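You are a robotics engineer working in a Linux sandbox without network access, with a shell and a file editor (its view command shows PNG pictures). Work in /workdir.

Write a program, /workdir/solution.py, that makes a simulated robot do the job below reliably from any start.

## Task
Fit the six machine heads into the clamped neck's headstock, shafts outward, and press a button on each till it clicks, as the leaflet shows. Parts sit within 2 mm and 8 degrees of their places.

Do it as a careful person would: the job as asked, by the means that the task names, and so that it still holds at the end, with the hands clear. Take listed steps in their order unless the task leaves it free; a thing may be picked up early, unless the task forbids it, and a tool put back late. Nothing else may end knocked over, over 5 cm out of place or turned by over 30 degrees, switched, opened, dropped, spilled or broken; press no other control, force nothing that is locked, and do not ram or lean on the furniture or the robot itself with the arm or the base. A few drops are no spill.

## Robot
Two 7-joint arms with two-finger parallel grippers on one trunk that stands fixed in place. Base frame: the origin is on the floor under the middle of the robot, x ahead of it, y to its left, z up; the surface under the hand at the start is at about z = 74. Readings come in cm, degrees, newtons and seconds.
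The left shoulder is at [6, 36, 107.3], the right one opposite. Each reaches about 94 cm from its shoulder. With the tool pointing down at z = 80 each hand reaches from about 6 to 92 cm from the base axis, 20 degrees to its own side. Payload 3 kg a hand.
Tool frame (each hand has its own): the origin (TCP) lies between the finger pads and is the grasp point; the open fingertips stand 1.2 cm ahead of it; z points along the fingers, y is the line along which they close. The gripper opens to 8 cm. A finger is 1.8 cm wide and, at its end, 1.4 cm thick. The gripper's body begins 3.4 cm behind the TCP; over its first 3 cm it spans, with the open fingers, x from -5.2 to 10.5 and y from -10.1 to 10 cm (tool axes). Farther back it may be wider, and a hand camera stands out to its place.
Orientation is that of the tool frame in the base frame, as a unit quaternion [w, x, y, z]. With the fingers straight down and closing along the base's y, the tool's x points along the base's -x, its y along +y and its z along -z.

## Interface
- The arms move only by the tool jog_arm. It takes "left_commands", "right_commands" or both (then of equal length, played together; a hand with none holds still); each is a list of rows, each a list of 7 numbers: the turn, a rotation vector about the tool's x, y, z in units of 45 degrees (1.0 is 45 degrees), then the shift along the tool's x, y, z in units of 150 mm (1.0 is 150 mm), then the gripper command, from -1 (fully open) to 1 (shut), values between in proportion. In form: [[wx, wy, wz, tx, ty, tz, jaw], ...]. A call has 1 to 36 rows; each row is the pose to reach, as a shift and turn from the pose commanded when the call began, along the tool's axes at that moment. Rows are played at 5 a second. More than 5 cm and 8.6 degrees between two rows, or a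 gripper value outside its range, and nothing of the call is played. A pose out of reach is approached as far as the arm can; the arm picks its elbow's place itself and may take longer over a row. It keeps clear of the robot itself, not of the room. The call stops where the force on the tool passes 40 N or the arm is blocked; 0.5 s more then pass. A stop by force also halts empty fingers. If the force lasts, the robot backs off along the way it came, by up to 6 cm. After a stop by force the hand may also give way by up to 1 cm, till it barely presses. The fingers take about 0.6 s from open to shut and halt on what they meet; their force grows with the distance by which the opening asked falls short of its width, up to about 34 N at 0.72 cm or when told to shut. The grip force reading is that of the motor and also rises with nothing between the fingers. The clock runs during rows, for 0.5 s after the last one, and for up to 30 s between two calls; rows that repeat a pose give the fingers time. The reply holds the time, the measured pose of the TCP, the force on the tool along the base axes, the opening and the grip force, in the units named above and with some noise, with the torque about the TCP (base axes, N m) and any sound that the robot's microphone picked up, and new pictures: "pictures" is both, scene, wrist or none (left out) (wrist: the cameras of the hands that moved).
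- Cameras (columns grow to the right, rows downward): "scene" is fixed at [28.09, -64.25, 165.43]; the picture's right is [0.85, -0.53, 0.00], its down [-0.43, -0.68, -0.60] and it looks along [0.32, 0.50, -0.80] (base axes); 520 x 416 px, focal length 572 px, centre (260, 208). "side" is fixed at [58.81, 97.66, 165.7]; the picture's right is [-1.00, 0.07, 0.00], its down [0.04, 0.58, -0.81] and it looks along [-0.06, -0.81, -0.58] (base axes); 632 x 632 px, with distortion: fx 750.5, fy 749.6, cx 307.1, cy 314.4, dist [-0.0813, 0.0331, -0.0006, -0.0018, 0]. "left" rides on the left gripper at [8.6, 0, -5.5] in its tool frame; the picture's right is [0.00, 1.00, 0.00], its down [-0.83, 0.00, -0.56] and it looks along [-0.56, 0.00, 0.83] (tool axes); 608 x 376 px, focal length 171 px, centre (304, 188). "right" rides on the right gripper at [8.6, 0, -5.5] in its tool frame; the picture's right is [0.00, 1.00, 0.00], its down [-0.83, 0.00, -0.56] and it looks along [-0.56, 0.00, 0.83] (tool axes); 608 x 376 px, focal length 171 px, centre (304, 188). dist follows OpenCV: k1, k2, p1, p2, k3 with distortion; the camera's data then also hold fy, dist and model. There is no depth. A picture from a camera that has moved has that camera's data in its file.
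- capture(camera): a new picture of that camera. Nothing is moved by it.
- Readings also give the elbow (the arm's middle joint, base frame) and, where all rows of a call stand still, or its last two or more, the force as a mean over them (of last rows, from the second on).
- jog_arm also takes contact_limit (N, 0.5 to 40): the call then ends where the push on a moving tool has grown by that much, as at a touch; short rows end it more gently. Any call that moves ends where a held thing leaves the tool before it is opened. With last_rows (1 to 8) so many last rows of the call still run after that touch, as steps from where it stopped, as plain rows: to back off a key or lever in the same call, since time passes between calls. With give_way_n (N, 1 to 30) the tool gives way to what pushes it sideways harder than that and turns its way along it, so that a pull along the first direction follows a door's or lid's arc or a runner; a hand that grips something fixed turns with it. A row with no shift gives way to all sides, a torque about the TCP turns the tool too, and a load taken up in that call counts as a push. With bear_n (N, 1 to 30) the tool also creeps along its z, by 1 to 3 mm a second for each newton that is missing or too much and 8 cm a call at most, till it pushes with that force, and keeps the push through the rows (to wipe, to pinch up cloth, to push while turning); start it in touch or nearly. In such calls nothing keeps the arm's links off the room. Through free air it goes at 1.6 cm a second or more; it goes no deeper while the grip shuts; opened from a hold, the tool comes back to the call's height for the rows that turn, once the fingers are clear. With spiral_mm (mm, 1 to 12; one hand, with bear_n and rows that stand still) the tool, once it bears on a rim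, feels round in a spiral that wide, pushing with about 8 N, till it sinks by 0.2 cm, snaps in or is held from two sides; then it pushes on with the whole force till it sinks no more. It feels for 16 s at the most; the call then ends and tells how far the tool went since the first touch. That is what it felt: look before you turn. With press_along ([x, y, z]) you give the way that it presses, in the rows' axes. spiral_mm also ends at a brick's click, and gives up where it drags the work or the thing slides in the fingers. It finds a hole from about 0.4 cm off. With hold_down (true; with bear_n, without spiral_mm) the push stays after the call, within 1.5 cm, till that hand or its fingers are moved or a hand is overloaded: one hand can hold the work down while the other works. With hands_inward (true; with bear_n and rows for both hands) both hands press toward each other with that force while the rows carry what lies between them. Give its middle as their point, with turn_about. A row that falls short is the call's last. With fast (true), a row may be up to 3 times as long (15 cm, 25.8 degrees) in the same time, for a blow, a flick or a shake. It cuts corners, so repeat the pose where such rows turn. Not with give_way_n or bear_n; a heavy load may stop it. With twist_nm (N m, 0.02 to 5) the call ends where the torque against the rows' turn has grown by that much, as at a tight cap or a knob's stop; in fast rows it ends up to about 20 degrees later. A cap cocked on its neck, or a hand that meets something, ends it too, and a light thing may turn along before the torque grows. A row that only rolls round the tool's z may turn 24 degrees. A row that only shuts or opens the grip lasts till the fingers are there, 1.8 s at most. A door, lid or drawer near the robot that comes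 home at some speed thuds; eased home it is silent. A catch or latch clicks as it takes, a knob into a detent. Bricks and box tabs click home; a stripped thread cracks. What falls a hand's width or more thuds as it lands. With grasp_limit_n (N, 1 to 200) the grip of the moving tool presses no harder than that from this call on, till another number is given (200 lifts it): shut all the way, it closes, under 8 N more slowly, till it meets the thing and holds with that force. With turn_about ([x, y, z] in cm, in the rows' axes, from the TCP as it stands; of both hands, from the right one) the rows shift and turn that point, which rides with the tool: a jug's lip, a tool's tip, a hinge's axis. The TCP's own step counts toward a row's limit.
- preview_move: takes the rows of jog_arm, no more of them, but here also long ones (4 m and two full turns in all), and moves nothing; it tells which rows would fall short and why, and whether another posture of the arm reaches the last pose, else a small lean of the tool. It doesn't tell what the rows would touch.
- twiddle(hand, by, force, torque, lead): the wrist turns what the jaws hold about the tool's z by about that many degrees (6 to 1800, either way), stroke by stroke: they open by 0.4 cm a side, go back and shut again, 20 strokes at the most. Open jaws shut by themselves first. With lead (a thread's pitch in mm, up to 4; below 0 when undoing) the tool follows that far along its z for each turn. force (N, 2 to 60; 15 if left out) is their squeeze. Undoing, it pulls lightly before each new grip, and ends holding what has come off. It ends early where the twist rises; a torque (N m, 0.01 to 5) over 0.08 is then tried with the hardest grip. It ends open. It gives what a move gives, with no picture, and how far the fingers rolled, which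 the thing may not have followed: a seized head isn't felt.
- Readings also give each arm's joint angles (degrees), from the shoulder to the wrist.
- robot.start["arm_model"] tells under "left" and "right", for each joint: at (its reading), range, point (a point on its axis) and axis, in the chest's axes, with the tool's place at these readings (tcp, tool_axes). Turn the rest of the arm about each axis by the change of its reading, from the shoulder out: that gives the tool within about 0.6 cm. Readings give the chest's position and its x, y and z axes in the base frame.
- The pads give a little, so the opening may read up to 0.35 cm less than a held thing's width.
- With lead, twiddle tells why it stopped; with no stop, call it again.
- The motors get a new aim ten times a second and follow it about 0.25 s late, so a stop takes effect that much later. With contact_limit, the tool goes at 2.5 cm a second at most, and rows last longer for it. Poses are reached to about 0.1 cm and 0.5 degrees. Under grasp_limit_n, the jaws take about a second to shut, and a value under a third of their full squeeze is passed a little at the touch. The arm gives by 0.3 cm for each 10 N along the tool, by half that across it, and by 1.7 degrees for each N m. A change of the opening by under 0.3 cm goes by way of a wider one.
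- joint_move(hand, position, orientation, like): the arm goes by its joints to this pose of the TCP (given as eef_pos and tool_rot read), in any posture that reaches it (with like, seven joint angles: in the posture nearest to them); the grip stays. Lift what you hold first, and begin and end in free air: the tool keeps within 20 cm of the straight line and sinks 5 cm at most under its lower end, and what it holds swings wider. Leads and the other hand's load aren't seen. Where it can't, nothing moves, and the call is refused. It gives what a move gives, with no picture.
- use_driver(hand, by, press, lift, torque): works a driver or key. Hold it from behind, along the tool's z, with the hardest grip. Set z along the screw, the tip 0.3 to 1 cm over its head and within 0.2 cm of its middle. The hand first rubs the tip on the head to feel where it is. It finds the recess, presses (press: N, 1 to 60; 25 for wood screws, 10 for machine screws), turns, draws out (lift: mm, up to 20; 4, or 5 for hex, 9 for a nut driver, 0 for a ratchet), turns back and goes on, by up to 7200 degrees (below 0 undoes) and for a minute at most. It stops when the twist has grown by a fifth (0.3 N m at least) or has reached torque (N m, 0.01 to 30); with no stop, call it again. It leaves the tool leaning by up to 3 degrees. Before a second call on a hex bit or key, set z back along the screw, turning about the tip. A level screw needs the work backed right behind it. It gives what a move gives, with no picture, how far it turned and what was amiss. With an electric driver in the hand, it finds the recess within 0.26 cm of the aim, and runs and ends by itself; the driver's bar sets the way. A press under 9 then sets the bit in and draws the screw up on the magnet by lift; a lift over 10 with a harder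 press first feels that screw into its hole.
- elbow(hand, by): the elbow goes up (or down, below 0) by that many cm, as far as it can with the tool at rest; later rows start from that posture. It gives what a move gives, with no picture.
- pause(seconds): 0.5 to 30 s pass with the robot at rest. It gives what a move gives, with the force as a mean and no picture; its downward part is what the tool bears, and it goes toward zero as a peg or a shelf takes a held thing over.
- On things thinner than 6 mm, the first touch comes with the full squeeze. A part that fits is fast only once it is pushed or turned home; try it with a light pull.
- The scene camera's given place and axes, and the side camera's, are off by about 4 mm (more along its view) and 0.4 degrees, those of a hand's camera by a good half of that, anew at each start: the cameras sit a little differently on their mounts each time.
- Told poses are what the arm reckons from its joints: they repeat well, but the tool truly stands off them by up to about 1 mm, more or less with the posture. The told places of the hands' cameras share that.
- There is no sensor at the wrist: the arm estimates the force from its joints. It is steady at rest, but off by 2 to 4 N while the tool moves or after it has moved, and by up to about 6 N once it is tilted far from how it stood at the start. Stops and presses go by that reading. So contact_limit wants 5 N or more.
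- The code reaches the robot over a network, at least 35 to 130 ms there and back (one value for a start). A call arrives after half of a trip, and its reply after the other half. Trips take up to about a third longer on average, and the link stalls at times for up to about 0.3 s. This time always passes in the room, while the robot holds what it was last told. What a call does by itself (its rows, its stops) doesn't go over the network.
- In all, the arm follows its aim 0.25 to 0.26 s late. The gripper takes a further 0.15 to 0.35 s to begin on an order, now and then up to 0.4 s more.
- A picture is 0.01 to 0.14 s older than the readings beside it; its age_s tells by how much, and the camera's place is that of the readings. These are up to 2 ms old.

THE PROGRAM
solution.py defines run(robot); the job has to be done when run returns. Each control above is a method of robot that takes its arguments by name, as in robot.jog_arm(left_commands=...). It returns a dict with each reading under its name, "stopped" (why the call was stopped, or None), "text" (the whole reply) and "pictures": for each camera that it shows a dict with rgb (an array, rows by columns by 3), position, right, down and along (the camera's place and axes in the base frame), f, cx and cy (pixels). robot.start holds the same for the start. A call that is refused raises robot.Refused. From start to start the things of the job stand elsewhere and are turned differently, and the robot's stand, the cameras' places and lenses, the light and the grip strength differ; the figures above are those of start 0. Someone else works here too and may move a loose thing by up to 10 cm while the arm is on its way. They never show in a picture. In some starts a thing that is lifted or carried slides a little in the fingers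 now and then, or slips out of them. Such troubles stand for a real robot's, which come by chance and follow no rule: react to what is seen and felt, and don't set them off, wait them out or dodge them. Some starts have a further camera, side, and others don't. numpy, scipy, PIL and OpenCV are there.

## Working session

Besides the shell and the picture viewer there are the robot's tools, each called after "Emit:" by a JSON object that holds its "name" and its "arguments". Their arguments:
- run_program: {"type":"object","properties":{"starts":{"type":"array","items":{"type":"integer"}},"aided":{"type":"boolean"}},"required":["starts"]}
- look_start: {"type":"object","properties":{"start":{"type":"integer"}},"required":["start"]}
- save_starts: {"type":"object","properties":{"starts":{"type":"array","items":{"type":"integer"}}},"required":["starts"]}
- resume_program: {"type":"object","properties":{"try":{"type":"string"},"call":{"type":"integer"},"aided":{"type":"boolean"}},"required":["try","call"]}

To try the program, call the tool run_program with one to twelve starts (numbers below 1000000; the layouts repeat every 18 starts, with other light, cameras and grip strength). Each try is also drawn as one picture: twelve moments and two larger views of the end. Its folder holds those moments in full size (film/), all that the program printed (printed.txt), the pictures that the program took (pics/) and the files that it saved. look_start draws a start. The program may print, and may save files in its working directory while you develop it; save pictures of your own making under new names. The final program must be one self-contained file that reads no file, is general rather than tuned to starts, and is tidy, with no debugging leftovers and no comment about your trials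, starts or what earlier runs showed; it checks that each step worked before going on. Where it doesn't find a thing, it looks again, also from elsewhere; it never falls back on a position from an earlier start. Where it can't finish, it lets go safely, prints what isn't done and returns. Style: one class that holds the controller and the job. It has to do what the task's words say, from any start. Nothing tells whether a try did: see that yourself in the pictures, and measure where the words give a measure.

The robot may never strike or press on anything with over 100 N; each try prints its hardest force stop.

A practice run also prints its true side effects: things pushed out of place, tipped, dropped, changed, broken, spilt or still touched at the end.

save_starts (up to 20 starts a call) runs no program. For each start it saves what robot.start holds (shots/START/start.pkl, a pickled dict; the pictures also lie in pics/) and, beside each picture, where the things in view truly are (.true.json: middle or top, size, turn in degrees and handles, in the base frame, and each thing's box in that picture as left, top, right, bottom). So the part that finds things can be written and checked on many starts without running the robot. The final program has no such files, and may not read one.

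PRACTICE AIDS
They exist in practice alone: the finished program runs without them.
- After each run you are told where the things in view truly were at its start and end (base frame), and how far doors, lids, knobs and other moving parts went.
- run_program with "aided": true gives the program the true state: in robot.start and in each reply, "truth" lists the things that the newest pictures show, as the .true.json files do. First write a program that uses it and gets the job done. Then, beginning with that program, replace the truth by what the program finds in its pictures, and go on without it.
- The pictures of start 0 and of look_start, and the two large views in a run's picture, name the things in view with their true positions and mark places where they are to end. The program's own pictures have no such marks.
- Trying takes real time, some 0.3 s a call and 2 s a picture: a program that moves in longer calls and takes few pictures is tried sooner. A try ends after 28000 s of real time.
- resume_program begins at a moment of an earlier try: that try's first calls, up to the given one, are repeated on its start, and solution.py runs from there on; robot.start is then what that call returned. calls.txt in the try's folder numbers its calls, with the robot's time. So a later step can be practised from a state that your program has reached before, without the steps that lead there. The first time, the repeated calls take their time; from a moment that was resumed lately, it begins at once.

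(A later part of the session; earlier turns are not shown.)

```bash
cd /workdir && wc -l src/job.py
```

```text
1009 src/job.py
```

```bash
cd /workdir && sed -n 1,420p src/job.py
```

```text
"""Fits six machine heads into a headstock and presses a button on each.

The left arm does the work, guided by its hand camera. Lengths are in cm and
angles in degrees. A "frame" is a rotation matrix with z up; its x runs along
a head's shaft, from a button's collar to its back, or, for the hand, away from
the camera.
"""
import re
from contextlib import suppress
from itertools import permutations, product
from types import SimpleNamespace

import cv2
import numpy as np
from numpy.linalg import norm
from scipy.optimize import least_squares
from scipy.spatial import ConvexHull
from scipy.spatial.transform import Rotation
from scipy.stats import qmc

X, Y, Z = np.eye(3)
DOWN = np.diag([-1.0, 1.0, -1.0])  # tool axes of an upright frame
SAMPLES = np.vstack([np.zeros(6), 2 * qmc.Halton(6, scramble=False).random(2500) - 1])


def upright(yaw, pitch=0.0, roll=0.0):
    return Rotation.from_euler("ZYX", [yaw, pitch, roll], degrees=True).as_matrix()


def angles(frame):
    """Yaw, pitch and roll, with the yaw in the range that the left wrist can turn through."""
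    yaw, pitch, roll = Rotation.from_matrix(frame).as_euler("ZYX", degrees=True)
    return np.array([(yaw + 250) % 360 - 250, pitch, roll])


def solid(points):
    points = np.array(points, float)
    return SimpleNamespace(points=points, planes=np.unique(ConvexHull(points).equations.round(5), axis=0))


def rod(axis, stations, height=0.0):
    """A round solid; stations are pairs of a place along the axis and a radius."""
    turn = np.linspace(0, 2 * np.pi, 24, endpoint=False)
    ring = np.outer(np.cos(turn), np.roll(axis, 1)) + np.outer(np.sin(turn), np.roll(axis, 2))
    return solid(np.vstack([height * Z + at * axis + radius * ring for at, radius in stations]))


def slab(corners, low, high):
    return solid([(x, side * y, z) for x, y in corners for side in (1, -1) for z in (low, high)])


# Heights are counted from the headstock's top face.
TABLE, DRILLED_BLOCK, GROOVED_BLOCK, CRUISE = -6.2, -3.0, -4.4, 8.0
HOLES = np.array([(side * 2.3, row * 4.0, 0.0) for side in (1, -1) for row in (-1, 0, 1)])

# A head's origin is where its post leaves the housing.
SHAFT_HEIGHT, SHAFT_STOP, SHAFT_END, POST_LENGTH = 0.7, 2.33, 3.33, 2.6
HEAD_TOP = [rod(Z, [(1.08, 0.97), (1.27, 0.65), (1.35, 0.2)]),
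            slab([(-1.55, 0.355), (-0.6, 0.355)], 0.0, 0.29),
            rod(X, [(-1.12, 0.445), (-0.6, 0.445)], SHAFT_HEIGHT),
            rod(X, [(0.6, 0.445), (1.86, 0.445)], SHAFT_HEIGHT),
            rod(X, [(1.5, 0.33), (SHAFT_STOP, 0.33)], SHAFT_HEIGHT),
            rod(X, [(2.0, 0.19), (SHAFT_END, 0.19)], SHAFT_HEIGHT)]
HEAD = HEAD_TOP + [rod(Z, [(0.0, 0.95), (1.05, 0.95)]),
                   rod(Z, [(0.0, 0.48), (-1.03, 0.48), (-1.28, 0.3)]),
                   rod(Z, [(-1.0, 0.3), (-POST_LENGTH, 0.3)])]

# A button's origin is the mouth of its bore; in an upright frame it stands on its edge.
BUTTON_LENGTH, BUTTON_MIDDLE, BUTTON_RADIUS = 2.2, 1.38, 1.07
BUTTON = [solid([(x, y, side * z) for y in (-0.4, 0.4) for side in (1, -1) for x, z in
                 [(0.58, 0.4), (0.81, BUTTON_RADIUS), (1.87, BUTTON_RADIUS), (2.1, 0.97), (BUTTON_LENGTH, 0.82)]]),
          rod(X, [(0.0, 0.4), (0.7, 0.4)]),
          rod(X, [(-0.03, 0.2), (-0.02, 0.2)])]
BUTTON_CORNERS = np.vstack([body.points for body in BUTTON])

# The hand, in its upright frame: one finger from its pad outward, and the underside of the body.
FINGER_TIP, FINGER_SIDE, FINGER_THICK = 1.25, 0.9, 1.4
FINGER = [solid([(x, y, z) for z, *ys in part for y in ys for x in (-FINGER_SIDE, FINGER_SIDE)])
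          for part in ([(-FINGER_TIP, 0, 1.45), (0.9, 0, 1.9)], [(0, 0.9, 1.7), (3.4, 1.3, 4.6)])]
FINGER_SKIN = np.array([(x, y, z) for z, *ys in ((-FINGER_TIP, 0, 1.45), (-0.2, 0, 1.7), (0.9, 0, 2.5), (2.2, 0.9, 3.6))
                        for y in np.linspace(*ys, 3) for x in np.linspace(-FINGER_SIDE, FINGER_SIDE, 5)])
UNDERSIDE = np.array([(x, y, z) for x, z in ((-3.2, 8), (-2.6, 5.5), (-2.1, 3.4), (0, 3.4), (2.1, 3.4), (2.6, 5.5), (3.2, 8))
                      for y in np.linspace(-10, 10, 15)]
                     + [(x, y, z) for x, z in ((-10.8, 6.6), (-9.6, 4.6), (-8.4, 5.2), (-7.2, 5.8), (3.6, 4.3), (5.3, 4.3), (5.3, 7))
                        for y in (-1.7, 0, 1.7)])

# A plan lists boxes as seen from above: x, y, half length, half width, rounding, height of the top.
NECK_PLAN = [(0, -30, 5.0, 38.9, 0, -5.0), (0, 0, 3.8, 7.9, 0, 0), (0, -12, 2.7, 4, 0, 1.5), (0, -38, 4.6, 23, 0, 3.5)]
BOARD_SCREWS = np.array([(3.7, 7.5, -5.0), (-3.7, 7.5, -5.0)])

# The kinds of loose part. lift is the origin's height over the top of its block, which is at floor.
HEADS = SimpleNamespace(name="head", solids=HEAD_TOP, floor=DRILLED_BLOCK, lift=0.0, glint=1.0, middle=0.4,
                        plan=[(0, 0, 0, 0, 0.95, 1.35), (0.3, 0, 1.4, 0, 0.45, 1.15), (2.4, 0, 0.7, 0, 0.3, 1.0)],
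                        block=[(0.5, 0, 7.0, 8.0, 0.3, 0)], rows=6.8, across=True, yaw=0.0,
                        opening=3.4, widths=(1.4, 2.2), release=2.6, sure=0.5)
BUTTONS = SimpleNamespace(name="button", solids=BUTTON, floor=GROOVED_BLOCK, lift=0.5, glint=0.5, middle=1.2,
                          plan=[(1.1, 0, 1.1, 0.4, 0, BUTTON_RADIUS)],
                          block=[(0, 0, 8.0, 4.5, 0.3, 0)], rows=5.2, across=False, yaw=-90.0,
                          opening=2.2, widths=(0.5, 1.0), release=2.0, sure=0.55)
FLAT_BUTTONS = SimpleNamespace(name="button", solids=[solid(body.points @ upright(0, 0, 90)) for body in BUTTON],
                               lift=0.4, middle=1.2, plan=[(1.4, 0, 0.8, BUTTON_RADIUS, 0, 0.4)],
                               opening=3.4, widths=(1.8, 2.4), release=2.55, sure=0.55)


def part_at(kind, origin, frame):
    return SimpleNamespace(kind=kind, origin=origin, frame=frame)


class Setback(Exception):
    """A step did not work; it can be tried again."""


class MachineHeadJob:
    def __init__(self, robot):
        self.robot = robot
        self.take(robot.start)
        self.shoulder = np.array(robot.start["chest position"]) + (6.0, 36.0, 0.0)
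        self.opening = 8.0
        self.mount = np.zeros(6)
        self.centre, self.neck = None, None
        self.seats = []
        self.blocks = {}
        self.stock = {"head": [], "button": []}
        self.emptied = []
        self.overviews = []
        self.held = None
        self.lost_at = None
        self.examined = []
        self.clicked = False

    # ------------------------------------------------------------------ moving

    def take(self, reply):
        self.reply = reply
        self.place, self.frame = self.pose_of("left")
        return reply

    def pose_of(self, hand):
        w, x, y, z = self.reply[hand + "_tool_rot"]
        return np.array(self.reply[hand + "_eef_pos"], float), Rotation.from_quat([x, y, z, w]).as_matrix() @ DOWN

    def jog(self, rows, hand="left", **limits):
        jaw = 1 - self.opening / 4 if hand == "left" else -1.0
        try:
            self.take(self.robot.jog_arm(**{hand + "_commands": [[*map(float, row), jaw] for row in rows]}, **limits))
        except self.robot.Refused as refusal:
            raise Setback(f"a move was refused: {refusal}") from refusal
        for sound in re.findall(r"\b(snap|pop)\b", self.reply["text"]):
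            self.clicked = sound == "snap"
        if self.held and self.reply["left_opening"] < 0.3 or "left the tool" in (self.reply["stopped"] or ""):
            self.held, self.lost_at = None, self.place
            raise Setback("the part slipped out of the fingers")
        if self.reply["stopped"] and "contact_limit" not in limits:
            raise Setback(f"the arm was stopped: {self.reply['stopped']}")

    def move(self, *stops, hand="left", **limits):
        """Passes through stops of (place, frame, cm per row); returns how far it ends from the last."""
        place, frame = self.pose_of(hand)
        turn, track = angles(frame), []
        for goal, goal_frame, step in stops:
            aim = angles(goal_frame)
            count = int(max(norm(goal - place) / step, norm(aim - turn) / 7.5)) + 1
            track += [(place + (goal - place) * k, upright(*(turn + (aim - turn) * k)))
                      for k in np.arange(1, count + 1) / count]
            place, turn = goal, aim
        track.append(track[-1])
        while track:
            here, frame = self.pose_of(hand)
            tool, rows = frame @ DOWN, []
            while track and len(rows) < 36:
                rotation = Rotation.from_matrix(tool.T @ track[0][1] @ DOWN).as_rotvec(degrees=True)
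                if norm(rotation) > 160:
                    break
                rows.append([*rotation / 45, *tool.T @ (track.pop(0)[0] - here) / 15])
            self.jog(rows, hand, **limits)
            if self.reply["stopped"] or track and norm(self.pose_of(hand)[0] - here - tool @ rows[-1][3:] * 15) > 0.8:
                break
        return norm(place - self.pose_of(hand)[0])

    def settle(self, place, frame, within=0.04):
        for _ in range(3):
            if self.move((place, frame, 1.0)) < within:
                break

    def shift(self, by, step=1.0, **limits):
        self.move((self.place + by, self.frame, step), **limits)

    def set_fingers(self, opening):
        """Opens to that width; 0 shuts with the full grip."""
        self.opening = opening
        if opening:
            self.held = None
        self.jog([np.zeros(6)] * 2)
        return self.reply["left_opening"]

    def travel(self, place, frame, over=0.0):
        """Goes up, across and down. Longer ways lead over everything at cruising height, and the hand
        turns only on the robot's side of the neck, where it is clear of the leaflet."""
        far = norm((place - self.place)[:2]) > 6 or abs(angles(frame) - angles(self.frame))[0] > 20
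        level = self.centre[2] + CRUISE if far else max(self.place[2], place[2] + over)
        ends = [np.r_[p[:2], max(p[2], level)] for p in (self.place, place)]
        step, lane = 1.0, []
        if far:
            step, outward = 3.0, self.neck[:, 0]
            lane = [(end - outward * max((end - self.centre) @ outward + 2, 0), turn, 4.0)
                    for end, turn in zip(ends, (self.frame, frame))]
        goal = (place, frame, min(step, 2.5))
        if self.move((ends[0], self.frame, step), *lane, (ends[1], frame, step + 1), goal) > 0.5 and self.move(goal) > 1.0:
            raise Setback("a pose is out of reach")

    def known_parts(self):
        """The parts that are fitted, and those that wait in their blocks."""
        parts = self.stock["head"] + self.stock["button"]
        parts += [part_at(HEADS, seat.origin, seat.frame) for seat in self.seats if seat.head]
        return parts + [part_at(FLAT_BUTTONS, seat.origin + seat.frame @ (SHAFT_STOP, 0, SHAFT_HEIGHT), seat.frame)
                        for seat in self.seats if seat.threaded]

    def headroom(self, points, gap):
        """How far the points could all sink before one meets something that is within gap of it sideways."""
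        things = [(self.centre, self.neck, NECK_PLAN)]
        things += [(block.origin, block.frame, block.kind.block) for block in self.blocks.values()]
        things += [(part.origin, part.frame, part.kind.plan) for part in self.known_parts()]
        origins, frames, boxes = map(np.array, zip(*[(*pose, box) for *pose, plan in things for box in plan]))
        local = (points - origins[:, None]) @ frames
        outside = norm((abs(local[..., :2] - boxes[:, None, :2]) - boxes[:, None, 2:4]).clip(0), axis=2)
        heights = (local[..., 2] - boxes[:, 5:])[outside <= boxes[:, 4:5] + gap]
        return heights.min(initial=points[:, 2].min() - self.centre[2] - TABLE)

    def slack(self, place, frame):
        """How much reach the left arm has to spare at this pose."""
        wrist = place + 20.7 * frame[:, 2] - self.shoulder
        radial = wrist - frame[:, 2] * (wrist @ frame[:, 2])
        return 70.4 - norm(wrist - 8.8 * radial / norm(radial))

    def margin(self, place, frame):
        """Zero if the arm reaches this pose with ease and the hand's body is clear; below zero if not."""
        return min(self.slack(place, frame), 3 * (self.headroom(place + UNDERSIDE @ frame.T, 0.5) - 0.3), 0.0)

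    def within_reach(self, place, frame):
        """Draws a viewpoint toward the shoulder till the hand can take it."""
        for _ in range(30):
            if self.margin(place, frame) == 0 and self.clear_of_leaflet(place, frame):
                break
            place = place + (self.shoulder - place) / 80
        return place, frame

    def lean(self, pose, pitches, rolls=(0,), then=lambda pitch: 0.0):
        """Of the poses pose(pitch, roll), the least leaning one that the hand can take, and its margin."""
        options = []
        for pitch in pitches:
            later = then(pitch)
            for roll in rolls:
                place, frame = pose(pitch, roll)
                margin = self.margin(place, frame) + later
                options.append((30 * margin - abs(pitch) - 1.5 * abs(roll), place, frame, margin))
        return max(options, key=lambda option: option[0])[1:]

    @staticmethod
    def finger_drop(frame, opening):
        """How far the lowest corner of the fingertips lies under the TCP."""
        return abs(frame[2]) @ (FINGER_SIDE, opening / 2 + FINGER_THICK, FINGER_TIP)

    # ------------------------------------------------------------------ seeing

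    def look(self):
        picture = self.robot.capture(camera="left")["pictures"]["left"]
        axes = Rotation.from_matrix(np.stack([picture[k] for k in ("right", "down", "along")], 1)).as_matrix()
        view = SimpleNamespace(rgb=picture["rgb"].astype(np.float32), f=picture["f"],
                               centre=np.array([picture["cx"], picture["cy"]]) - 0.5,
                               told=(np.array(picture["position"], float), axes),
                               place=self.place, frame=self.frame, opening=self.reply["left_opening"])
        # Edge maps hold the doubled angle of the colour gradient, so either side may be the brighter.
        soft = cv2.GaussianBlur(16 * np.sqrt(view.rgb), (0, 0), 0.6)
        gx, gy = (cv2.Sobel(soft, -1, *order, scale=1 / 8) for order in ((1, 0), (0, 1)))
        xx, yy, xy = (gx * gx).mean(2), (gy * gy).mean(2), (gx * gy).mean(2)
        energy = (xx + yy + 16)[..., None]
        view.edges = np.dstack([xx - yy, 2 * xy]) / energy
        view.sharp = view.edges * (energy / 100) ** 0.25
        view.wide = cv2.GaussianBlur(view.sharp, (0, 0), 1.2)
        return self.mounted(view, self.mount)

    @staticmethod
    def mounted(view, mount):
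        """Corrects the camera's told pose by the shift and turn of its mount."""
        eye, axes = view.told
        view.eye, view.axes = eye + axes @ mount[:3], axes @ Rotation.from_rotvec(mount[3:]).as_matrix()
        return view

    @staticmethod
    def project(view, points):
        local = (points - view.eye) @ view.axes
        return view.centre + view.f * local[..., :2] / np.maximum(local[..., 2:], 0.1)

    @staticmethod
    def sample(image, pixels, order=cv2.INTER_LINEAR):
        pixels = pixels.astype(np.float32)
        return cv2.remap(image, pixels[..., 0], pixels[..., 1], order)

    @staticmethod
    def hidden(body, points, eye, margin):
        """Which points lie in the convex body or behind it."""
        outside = points @ body.planes[:, :3].T + body.planes[:, 3] - margin
        rate = (eye - points) @ body.planes[:, :3].T
        crossing = -outside / np.where(abs(rate) < 1e-9, 1e-9, rate)
        return np.where(rate < 0, crossing, 0).max(1).clip(0) < np.where(rate >= 0, crossing, 1).min(1)

    def in_sight(self, view, points):
        """Which points lie in the picture, hidden neither by the fingers nor by the hand's body."""
        pixels = self.project(view, points)
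        seen = (pixels > 1).all(1) & (pixels < (view.rgb.shape[1] - 2, 0.855 * view.rgb.shape[0])).all(1)
        for side, part in product((1, -1), FINGER):
            ends = [(p - view.place) @ view.frame * (1, side, 1) - view.opening / 2 * Y for p in (points, view.eye)]
            seen &= ~self.hidden(part, *ends, 0.05)
        return seen

    def outline(self, view, solids, origin, frame, floor):
        """The visible outline: points in the part's frame, and the doubled angles of their normals."""
        points, normals = [], []
        for body in solids:
            pixels = self.project(view, origin + body.points @ frame.T).astype(np.float32)
            hull = cv2.convexHull(pixels, returnPoints=False)[:, 0]
            corners, sides = body.points[hull], pixels[np.roll(hull, -1)] - pixels[hull]
            run = np.r_[0, np.cumsum(norm(sides, axis=1))]
            at = np.arange(0.75, run[-1], 1.5)
            k = np.searchsorted(run, at) - 1
            rim = corners[k] + ((at - run[k]) / np.diff(run)[k])[:, None] * (np.roll(corners, -1, 0) - corners)[k]
            seen = np.ones(len(rim), bool)
            for other in solids:
                if other is not body:
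                    seen &= ~self.hidden(other, rim, (view.eye - origin) @ frame, 0.01)
            doubled = 2 * np.arctan2(sides[k, 0], -sides[k, 1])
            points.append(rim[seen])
            normals.append(np.stack([np.cos(doubled), np.sin(doubled)], 1)[seen])
        points, normals = np.vstack(points), np.vstack(normals)
        world = origin + points @ frame.T
        seen = (world[:, 2] > floor) & self.in_sight(view, world)
        return points[seen], normals[seen]

    def fit(self, views, solids, origin, frame, spread, pivot=(0, 0, 0), floor=0.0, pull=0.0, tries=1500, stages=6):
        """The pose near the given one whose outline best follows the edges in the pictures.

        spread bounds the shift along and the turn about the part's axes through pivot; pull weighs against each.
        """
        def poses(changes):
            frames = frame @ Rotation.from_rotvec(changes[:, 3:], degrees=True).as_matrix()
            return origin + (changes[:, :3] + pivot) @ frame.T - frames @ np.array(pivot, float), frames

        def scores(edges, changes):
            origins, frames = poses(changes)
            total = np.zeros(len(changes))
            for view in views:
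                points, normals = self.outline(view, solids, origins[0], frames[0], floor)
                if len(points) >= 8:
                    pixels = self.project(view, origins[:, None] + points @ frames.transpose(0, 2, 1))
                    total += (self.sample(getattr(view, edges), pixels) * normals).sum(2).mean(1)
            return total / len(views)

        spread, best = np.array(spread, float), np.zeros(6)
        for stage, width in enumerate([1, 0.35, 0.18, 0.09, 0.045, 0.02][:stages]):
            changes = np.clip(best + width * spread * SAMPLES[:200 if stage else tries], -spread, spread)
            merit = scores("wide" if stage < 2 else "sharp", changes)
            merit = merit - (pull * (changes / np.maximum(spread, 1e-9)) ** 2).sum(1)
            best = changes[merit.argmax()]
        origins, frames = poses(best[None])
        return SimpleNamespace(origin=origins[0], frame=frames[0], change=best, merit=merit.max(),
                               score=scores("edges", best[None])[0])

    def fit_turned(self, views, solids, origin, frame, yaws, spread, pivot=(0, 0, 0), **options):
        """The best of fits begun at several turns about the part's z."""
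        frames = [frame @ upright(yaw) for yaw in yaws]
        return max((self.fit(views, solids, origin + (frame - f) @ np.array(pivot, float), f, spread, pivot, **options)
                    for f in frames), key=lambda found: found.merit)

    @staticmethod
    def nearest_in_line(view, seen, expected):
        """A picture gives no depth: the point on the line of sight that is nearest to the expected one."""
        ray = (seen - view.eye) / norm(seen - view.eye)
        return seen + ray * ((expected - seen) @ ray)

    # ------------------------------------------------------------------ the headstock

    def hole_pattern(self, view, height, half=30.0, cell=0.125):
        """Six dark spots on red wood: their score, middle and yaw."""
        steps = np.arange(-half, half, cell)
        grid = np.stack(np.broadcast_arrays(view.place[0] + steps[:, None], view.place[1] + steps, height), -1)
        top = self.sample(view.rgb, self.project(view, grid), cv2.INTER_CUBIC)
        radius = np.hypot(*np.mgrid[-8:9, -8:9]) * cell
        inner, ring = (cv2.filter2D(top, -1, (mask / mask.sum()).astype(np.float32))
                       for mask in (radius < 0.35, (radius > 0.7) & (radius < 0.95)))
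        red = np.clip((ring[..., 0] / (ring[..., 1] + 1) - 1.1) / 0.15, 0, 1)
        dark = np.sqrt(cv2.dilate(np.clip(1 - inner[..., 0] / (ring[..., 0] + 1), 0, 0.5) * red, np.ones((3, 3))))
        found = []
        for yaw in np.arange(-90.0, 90.0, 2.0):
            shifts = np.round(HOLES @ upright(yaw).T / cell).astype(int)
            total = cv2.GaussianBlur(sum(np.roll(dark, -s[:2], (0, 1)) for s in shifts) / 6, (0, 0), 0.8)
            found.append((total.max(), grid[np.unravel_index(total.argmax(), total.shape)], yaw))
        return max(found, key=lambda f: f[0])

    def hole_rim(self, view, hole, reach):
        """Pixels of a hole's rim, their outward normals, and the directions in which they lie from its middle."""
        if reach is None:
            u, v = self.project(view, hole).astype(int)
            window = cv2.GaussianBlur(view.rgb[..., 0], (0, 0), 3)[v - 9:v + 10, u - 9:u + 10]
            row, column = np.unravel_index(window.argmin(), window.shape)
            return np.array([[u - 9.0 + column, v - 9.0 + row]] * 2), np.eye(2), np.zeros((2, 3))
        turn = np.linspace(0, 2 * np.pi, 40, endpoint=False)
        spokes = np.stack([np.cos(turn), np.sin(turn), 0 * turn], 1)
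        pixels = self.project(view, hole + 0.5 * spokes)
        normals = (np.roll(pixels, -1, 0) - np.roll(pixels, 1, 0)) @ [[0, -1], [1, 0]]
        normals *= (np.sign(((pixels - pixels.mean(0)) * normals).sum(1)) / norm(normals, axis=1))[:, None]
        steps = np.arange(-reach, reach + 0.01, 0.25)
        profile = self.sample(view.rgb[..., 0], pixels[:, None] + normals[:, None] * steps[:, None], cv2.INTER_CUBIC)
        rise = profile[:, 2:] - profile[:, :-2]
        k = np.clip(rise.argmax(1), 1, rise.shape[1] - 2)
        before, peak, after = (rise[np.arange(len(k)), k + shift] for shift in (-1, 0, 1))
        offset = steps[k + 1] + 0.25 * np.clip(0.5 * (before - after) / np.minimum(before - 2 * peak + after, -1e-6), -1, 1)
        clear = peak > 5
        return (pixels + normals * offset[:, None])[clear], normals[clear], spokes[clear]

    def adjust(self, views, centre, yaw):
```

```bash
cd /workdir && sed -n 420,740p src/job.py
```

```text
    def adjust(self, views, centre, yaw):
        """Solves for the headstock's pose and the camera's mount together; also gives the misfit in pixels."""
        def holes(x):
            return x[:3] + HOLES @ upright(x[3]).T

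        def misfit(x, rims):
            places = holes(x)
            for view in views:
                self.mounted(view, x[4:10])
            return np.concatenate([((self.project(view, places[k] + x[10] * spokes) - pixels) * normals).sum(1)
                                   for view, k, pixels, normals, spokes in rims]
                                  + [0.3 * x[4:7], 20 * x[7:10], 0.1 * (x[10:] - 0.5)])

        x = np.r_[centre, yaw, np.zeros(6), 0.5]
        for reach in (None, 4, 3, 2, 2):
            rims = []
            for view in views:
                self.mounted(view, x[4:10])
                clear = [self.in_sight(view, hole + 1.2 * np.array([X, -X, Y, -Y])).all() for hole in holes(x)]
                rims += [(view, k, *self.hole_rim(view, hole, reach)) for k, hole in enumerate(holes(x)) if clear[k]]
            result = least_squares(misfit, x, loss="soft_l1", f_scale=0.3, x_scale="jac", args=(rims,))
            x = result.x
        return x, np.median(abs(result.fun)) if len(result.fun) > 300 else np.inf

    def find_headstock(self):
        for x, y in ((60, 8), (52, -4), (62, -10), (60, 22), (42, 8)):
            self.move((np.array([x, y, 107.0]), upright(0), 4.0))
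            score, centre, yaw = self.hole_pattern(self.look(), 74.0 - TABLE)
            if score < 0.3:
                continue
            self.centre, self.neck, views = centre, upright(yaw), []
            for offset, turn, pitch in (((2, 0, 9), 0, 0), ((0, 0, 5), 0, 15), ((2, 0, 5), 0, -20),
                                        ((0, -3, 6), -90, 0), ((-4, 0, 5), -180, 0)):
                self.move((*self.within_reach(centre + self.neck @ offset, upright(yaw + turn, pitch)), 3.5))
                views.append(self.look())
            solution, misfit = self.adjust(views, centre, yaw)
            if misfit < 0.5:
                self.centre, self.neck, self.mount = solution[:3], upright(solution[3]), solution[4:10]
                self.seats = [SimpleNamespace(name=f"{'far' if hole[0] > 0 else 'near'} hole {k % 3 + 1}",
                                              origin=self.centre + self.neck @ hole,
                                              frame=self.neck @ upright(0 if hole[0] > 0 else 180),
                                              head=False, threaded=False, button=False, setbacks=[])
                              for k, hole in enumerate(HOLES)]
                return
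            self.shift((107.0 - self.place[2]) * Z, 4.0)
        raise Setback("the headstock was not found")

    # ------------------------------------------------------------------ the loose parts

    def pale_spots(self, view, height):
        """Where small pale things lie, if they are at that height; the known parts are left out."""
        pale = cv2.GaussianBlur(view.rgb[..., [0, 2]].min(2), (0, 0), 1.0)
        size = int(3.5 * view.f / (view.eye[2] - height)) | 1
        ground = cv2.morphologyEx(pale, cv2.MORPH_OPEN, np.ones((size, size), np.uint8))
        around = cv2.medianBlur(pale.astype(np.uint8), size + 8)
        view.dull = np.float32(around < 1.5 * np.percentile(around[:len(around) // 2], 40))
        mask = np.uint8((pale > 1.45 * around + 10) & (pale > ground + 25))
        known = np.zeros_like(mask)
        for part in self.known_parts():
            for body in part.kind.solids:
                pixels = self.project(view, part.origin + body.points @ part.frame.T)
                cv2.fillConvexPoly(known, cv2.convexHull(pixels.round().astype(np.int32)), 1)
        mask[cv2.dilate(known, np.ones((7, 7))) > 0] = 0
        mask = cv2.morphologyEx(mask, cv2.MORPH_CLOSE, np.ones((size // 4 | 1,) * 2, np.uint8))
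        _, _, stats, middles = cv2.connectedComponentsWithStats(mask)
        spots = []
        for pixel, area in zip(middles[1:], stats[1:, cv2.CC_STAT_AREA]):
            ray = view.axes @ np.r_[(pixel - view.centre) / view.f, 1]
            depth = (height - view.eye[2]) / ray[2]
            if 0 < depth < 70 and 0.4 < area * (depth / view.f) ** 2 < 9:
                spots.append(view.eye + depth * ray)
        return [spot for spot in spots if self.in_sight(view, spot[None])[0]]

    def clear_of_leaflet(self, place, frame):
        """Behind the neck the hand stays over table that a picture has shown: the pale leaflet hides its own place."""
        feet = (place + UNDERSIDE @ frame.T) * (1, 1, 0) + (self.centre[2] + TABLE) * Z
        clear = (feet - self.centre) @ self.neck[:, 0] < 9.5
        for view in self.overviews:
            if not clear.all():
                clear |= self.in_sight(view, feet) & (self.sample(view.dull, self.project(view, feet)[None])[0] > 0.5)
        return clear.all()

    @staticmethod
    def rack(kind, spots):
        """The most spots that stand in two rows of three like these parts in their block, and the parts' yaw."""
        best, spots = (0.0, [], kind.yaw), [spot * (1, 1, 0) for spot in spots]
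        for first, second in permutations(spots, 2):
            if abs(norm(second - first) - 5.2) > 0.7:
                continue
            along = (second - first) / norm(second - first)
            for back, side in product((0, 1), (1, -1)):
                slots = [first + (k - back) * 5.2 * along + row * side * kind.rows * np.cross(Z, along)
                         for k in range(3) for row in range(2)]
                misses = norm(np.array(spots)[:, None] - slots, axis=2).min(1)
                merit = np.sum(np.where(misses < 1.1, 1 - 0.2 * misses, 0))
                if merit > best[0]:
                    yaw = np.degrees(np.arctan2(along[1], along[0])) + 90 * kind.across
                    best = (merit, [s for s, miss in zip(spots, misses) if miss < 1.1],
                            kind.yaw + (yaw - kind.yaw + 90) % 180 - 90)
        return best[1:]

    def sightings(self, x, y, height=21):
        """Looks down from both sides of a place; where small pale things are, with their heights."""
        level, views = self.centre[2] + GROOVED_BLOCK, []
        station, _ = self.within_reach(self.centre + self.neck @ (min(x, 3), y - height / 4, height), self.neck)
        for side in (height / 2, 0):
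            self.travel(station + side * self.neck[:, 1], self.neck)
            views.append(self.look())
        base, found = views[1].eye - views[0].eye, []
        for first, second in product(*(self.pale_spots(view, level) for view in views)):
            parallax = (first - second) @ base / (base @ base)
            if norm(first - second - parallax * base) < 0.9 and parallax > -0.5:
                found.append((first + parallax * views[0].eye) / (1 + parallax))
        self.overviews = views + self.overviews[:6]
        return [spot for spot in found if norm(spot - self.centre) < 45 and TABLE - 1 < spot[2] - self.centre[2] < 4]

    def survey(self, kind):
        """Looks over the table for the block that holds these parts, and lists them."""
        wanted = sum(not getattr(seat, kind.name) for seat in self.seats)
        floor, best = self.centre[2] + kind.floor, ([], kind.yaw)
        self.stock[kind.name] = []
        for x, y in ((-6, 22), (-16, 22), (4, 18), (-6, 34), (-18, 6)):
            spots = [spot for spot in self.sightings(x + 6 * (kind is BUTTONS), y)
                     if abs(spot[2] - floor - kind.lift - kind.glint) < 1.3]
            best = max(best, self.rack(kind, spots), key=lambda rack: len(rack[0]))
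            if len(best[0]) >= wanted:
                break
        spots, frame = [spot + floor * Z for spot in best[0]], upright(best[1])
        if len(spots) >= 5 or spots and kind.name not in self.blocks:
            local = np.array(spots) @ frame
            self.blocks[kind.name] = part_at(kind, frame @ (local.min(0) + local.max(0)) / 2, frame)
        if kind.name not in self.blocks:
            raise Setback(f"the block with the {kind.name}s was not found")
        self.stock[kind.name] = [part_at(kind, spot + frame @ (-kind.middle, 0, kind.lift), frame)
                                 for spot in sorted(spots, key=lambda spot: norm(spot - self.shoulder))]

    def grasp_pose(self, part, seat, shallow=0.0):
        """The hand's pose for taking a part, with a lean that also suits the seat, and its margin."""
        kind, yaw = part.kind, angles(part.frame)[0]

        def pose(pitch, roll):
            frame, up = upright(yaw, pitch, roll), upright(yaw, 0, roll)[:, 2]
            if kind is HEADS:
                place = part.origin + 0.7 * part.frame[:, 2] + 0.75 * frame[:, 2]
            elif kind is BUTTONS:
                foot = part.origin + part.frame @ (BUTTON_MIDDLE, 0, -BUTTON_RADIUS)
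                place = foot + (1.52 + shallow) * up + 0.6 * frame[:, 2]
            else:
                place = part.origin + BUTTON_MIDDLE * part.frame[:, 0] + 0.9 * frame[:, 2]
            short = part.origin[2] - kind.lift + 0.2 + self.finger_drop(frame, kind.opening) - place[2]
            return place + max(short, 0) * up, frame

        def at_seat(pitch):
            hold = self.hold_on(part, *pose(pitch, 0))
            if kind is HEADS:
                return self.margin(*self.hand_for(hold, seat.origin, seat.frame))
            return self.threading_pose(hold, seat.origin + seat.frame @ (SHAFT_END + 0.5, 0, SHAFT_HEIGHT), seat.frame)[2]

        return self.lean(pose, range(-18, 22, 3), range(-12, 13, 2) if kind is BUTTONS else (0,), at_seat)

    @staticmethod
    def hold_on(part, place, frame):
        """The part's pose in the hand's frame once the fingers have squared it up."""
        return SimpleNamespace(kind=part.kind, source=part, origin=(part.origin - place) @ frame * (1, 0, 1),
                               frame=upright(0, angles(part.frame)[1] - angles(frame)[1]))

    @staticmethod
    def hand_for(hold, origin, frame):
        """The hand's pose that brings the part, held like this, to this pose."""
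        hand = frame @ hold.frame.T
        return origin - hand @ hold.origin, hand

    def close_look(self, guess, seat):
        """Measures a listed part's pose from beside and above it."""
        kind = guess.kind
        options = dict(pivot=kind.middle * X, floor=guess.origin[2] - kind.lift)
        for _ in range(3):
            place, frame, _ = self.grasp_pose(guess, seat)
            aside = np.copysign(7, (self.shoulder - place) @ frame[:, 1]) * upright(angles(frame)[0])[:, 1]
            self.opening = kind.opening
            self.travel(place + aside + 6.5 * Z, frame)
            views = [self.look()]
            self.move((place + 4.5 * Z, frame, 2.5))
            views.append(self.look())
            for yaws in ((0, 180), range(0, 360, 24))[kind is FLAT_BUTTONS:]:
                part = self.fit_turned(views, kind.solids, guess.origin, guess.frame, yaws, (1.3, 1.3, 0, 0, 0, 12),
                                       tries=2500, **options)
                if part.score > kind.sure:
                    break
            else:
                break
            if (part.frame.T @ guess.frame)[0, 0] > 0.97:
                part = self.fit(views[1:], kind.solids, part.origin, part.frame, (0.2, 0.2, 0, 0, 0, 4), **options)
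                return part_at(kind, part.origin, part.frame)
            guess = part_at(kind, part.origin, part.frame)
        raise Setback(f"the {kind.name} is no longer where it was")

    def fetch(self, kind, seat):
        """Picks up the part that was lost, or else the next one from its block; False if none can be had."""
        if self.held:
            self.put_back()
        if self.lost_at is None and not self.stock[kind.name]:
            self.survey(kind)
        if self.lost_at is not None or not self.stock[kind.name]:
            self.retrieve(kind, seat)
        if self.held or not self.stock[kind.name]:
            return bool(self.held)
        part = self.stock[kind.name].pop(0)
        try:
            part = self.close_look(part, seat)
            if part.kind is BUTTONS and self.grasp_pose(part, seat)[2] < -0.5:
                part = self.draw_nearer(part, seat)
            self.grasp(part, seat)
        except Setback:
            if part.kind is FLAT_BUTTONS:
                self.lost_at = part.origin
            else:
                self.stock[kind.name] = []
            raise
        self.emptied.append(part.origin)
        self.shift((3.2 if kind is HEADS else 1.5) * Z, 0.8)
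        return True

    def draw_nearer(self, button, seat):
        """Slides a button that is hard to reach along its groove, to where one was taken before."""
        for place in self.emptied:
            ahead, aside, _ = (place - button.origin) @ button.frame
            if 2 < abs(ahead) < 6.5 and abs(aside) < 1:
                self.grasp(button, seat, shallow=0.8)
                self.shift(ahead * button.frame[:, 0] + 0.1 * Z, 0.3)
                self.let_go(3.0)
                button.origin = button.origin + ahead * button.frame[:, 0]
                return self.close_look(button, seat)
        return button

    def grasp(self, part, seat, shallow=0.0):
        self.pinch(*self.grasp_pose(part, seat, shallow)[:2], part.kind.widths)
        self.held = self.hold_on(part, self.place, self.frame)

    def pinch(self, place, frame, widths):
        """Comes down to this pose and shuts the fingers on something of about that width."""
        opening = self.opening
        self.settle(place + 1.9 * Z, frame, 0.12)
        if self.move((place, frame, 0.4), contact_limit=9) > 0.25:
            raise Setback("the fingers met something on their way down")
        if not widths[0] < self.set_fingers(0) < widths[1]:
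            self.set_fingers(opening)
            raise Setback("the fingers missed the part")

    def let_go(self, rise):
        self.set_fingers(max(self.held.kind.release, self.reply["left_opening"] + 0.4))
        self.shift(rise * Z)

    def put_back(self):
        """Sets the held part down where it was taken."""
        source = self.held.source
        place, frame = self.hand_for(self.held, source.origin + 0.1 * Z, source.frame)
        place[2] = max(place[2], source.origin[2] - source.kind.lift + 0.2 + self.finger_drop(frame, 2.6))
        self.travel(place + 4 * Z, frame)
        self.move((place, frame, 0.3), contact_limit=6)
        self.let_go(3.0)
        self.stock[source.kind.name].insert(0, source)

    # ------------------------------------------------------------------ parts that have fallen

    def retrieve(self, kind, seat):
        """Picks up a fallen head, or lays a fallen button ready and lists it."""
        part = self.find_stray(kind, self.centre if self.lost_at is None else self.lost_at)
        if part is None:
            print(f"{seat.name}: no fallen {kind.name} can be had")
        elif kind is BUTTONS:
            self.seize(part)
            self.lay_flat()
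        elif part.frame[2, 2] > 0.8:
            self.opening = HEADS.opening
            place, frame, _ = self.grasp_pose(part, seat)
            self.travel(place + 3 * Z, frame)
            self.grasp(part, seat)
            self.shift(3.2 * Z, 0.8)
        else:
            raise Setback("a head has fallen over")
        self.lost_at = None

    def find_stray(self, kind, near):
        """Searches the table and the headstock for a part that is neither fitted nor listed."""
        x, y, _ = (near - self.centre) @ self.neck
        passed, self.opening = list(self.centre + BOARD_SCREWS @ self.neck.T), 2.2
        for station in ((x + 4, y), (3, 0, 9), (-8, 0), (3, 24), (-12, 24), (-6, -16), (-18, 8)):
            for spot in sorted(self.sightings(*station), key=lambda spot: norm(spot - near)):
                resting = self.headroom(spot[None], 1.0) < 2.6
                fresh = all(norm(spot - other) > 0.9 for other in passed)
                if resting and fresh and self.slack(spot, self.neck) > -8 and sum(
                        norm(spot - other) < 1.2 for other in self.examined) < 2:
                    passed.append(spot)
                    self.examined.append(spot)
                    if part := self.examine(kind, spot):
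                        return part
        return None

    def examine(self, kind, spot):
        """Looks closely at a pale spot; the part that lies there, whichever way up, or None."""
        views = []
        for offset in ((3, 7, 0), (7, 0, 0), (3, -7, 0)):
            place = np.r_[spot[:2], max(spot[2] + 5, self.centre[2] + 3.5)] + self.neck @ offset
            self.travel(*self.within_reach(place, self.neck))
            views.append(self.look())
        solids, pivot = (HEAD, np.array([0.5, 0, 0.3])) if kind is HEADS else (BUTTON, kind.middle * X)
        frames = [upright(180 * yaw, np.degrees(np.arcsin(pitch)), 180 * roll)
                  for yaw, pitch, roll in SAMPLES[:600 if kind is HEADS else 300, :3]]
        found = [self.fit(views, solids, spot - frame @ pivot, frame, (0.8, 0.8, 0.8, 0, 0, 0), pivot, tries=600, stages=1)
                 for frame in frames]
        for keep, shift, turn in ((30, 0.3, 20), (10, 0.15, 12), (4, 0.08, 5)):
            found = [self.fit(views, solids, part.origin, part.frame, np.repeat([shift, turn], 3), pivot, tries=600)
                     for part in sorted(found, key=lambda part: -part.merit)[:keep]]
        best = max(found, key=lambda part: part.merit)
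        return part_at(kind, best.origin, best.frame) if best.score > (0.4 if kind is HEADS else 0.5) else None

    def seize(self, button):
        """Grips a button by any two opposite faces, from where the hand has the most room."""
        middle, options = button.origin + BUTTON_MIDDLE * button.frame[:, 0], []
        corners = button.origin + BUTTON_CORNERS @ button.frame.T
```

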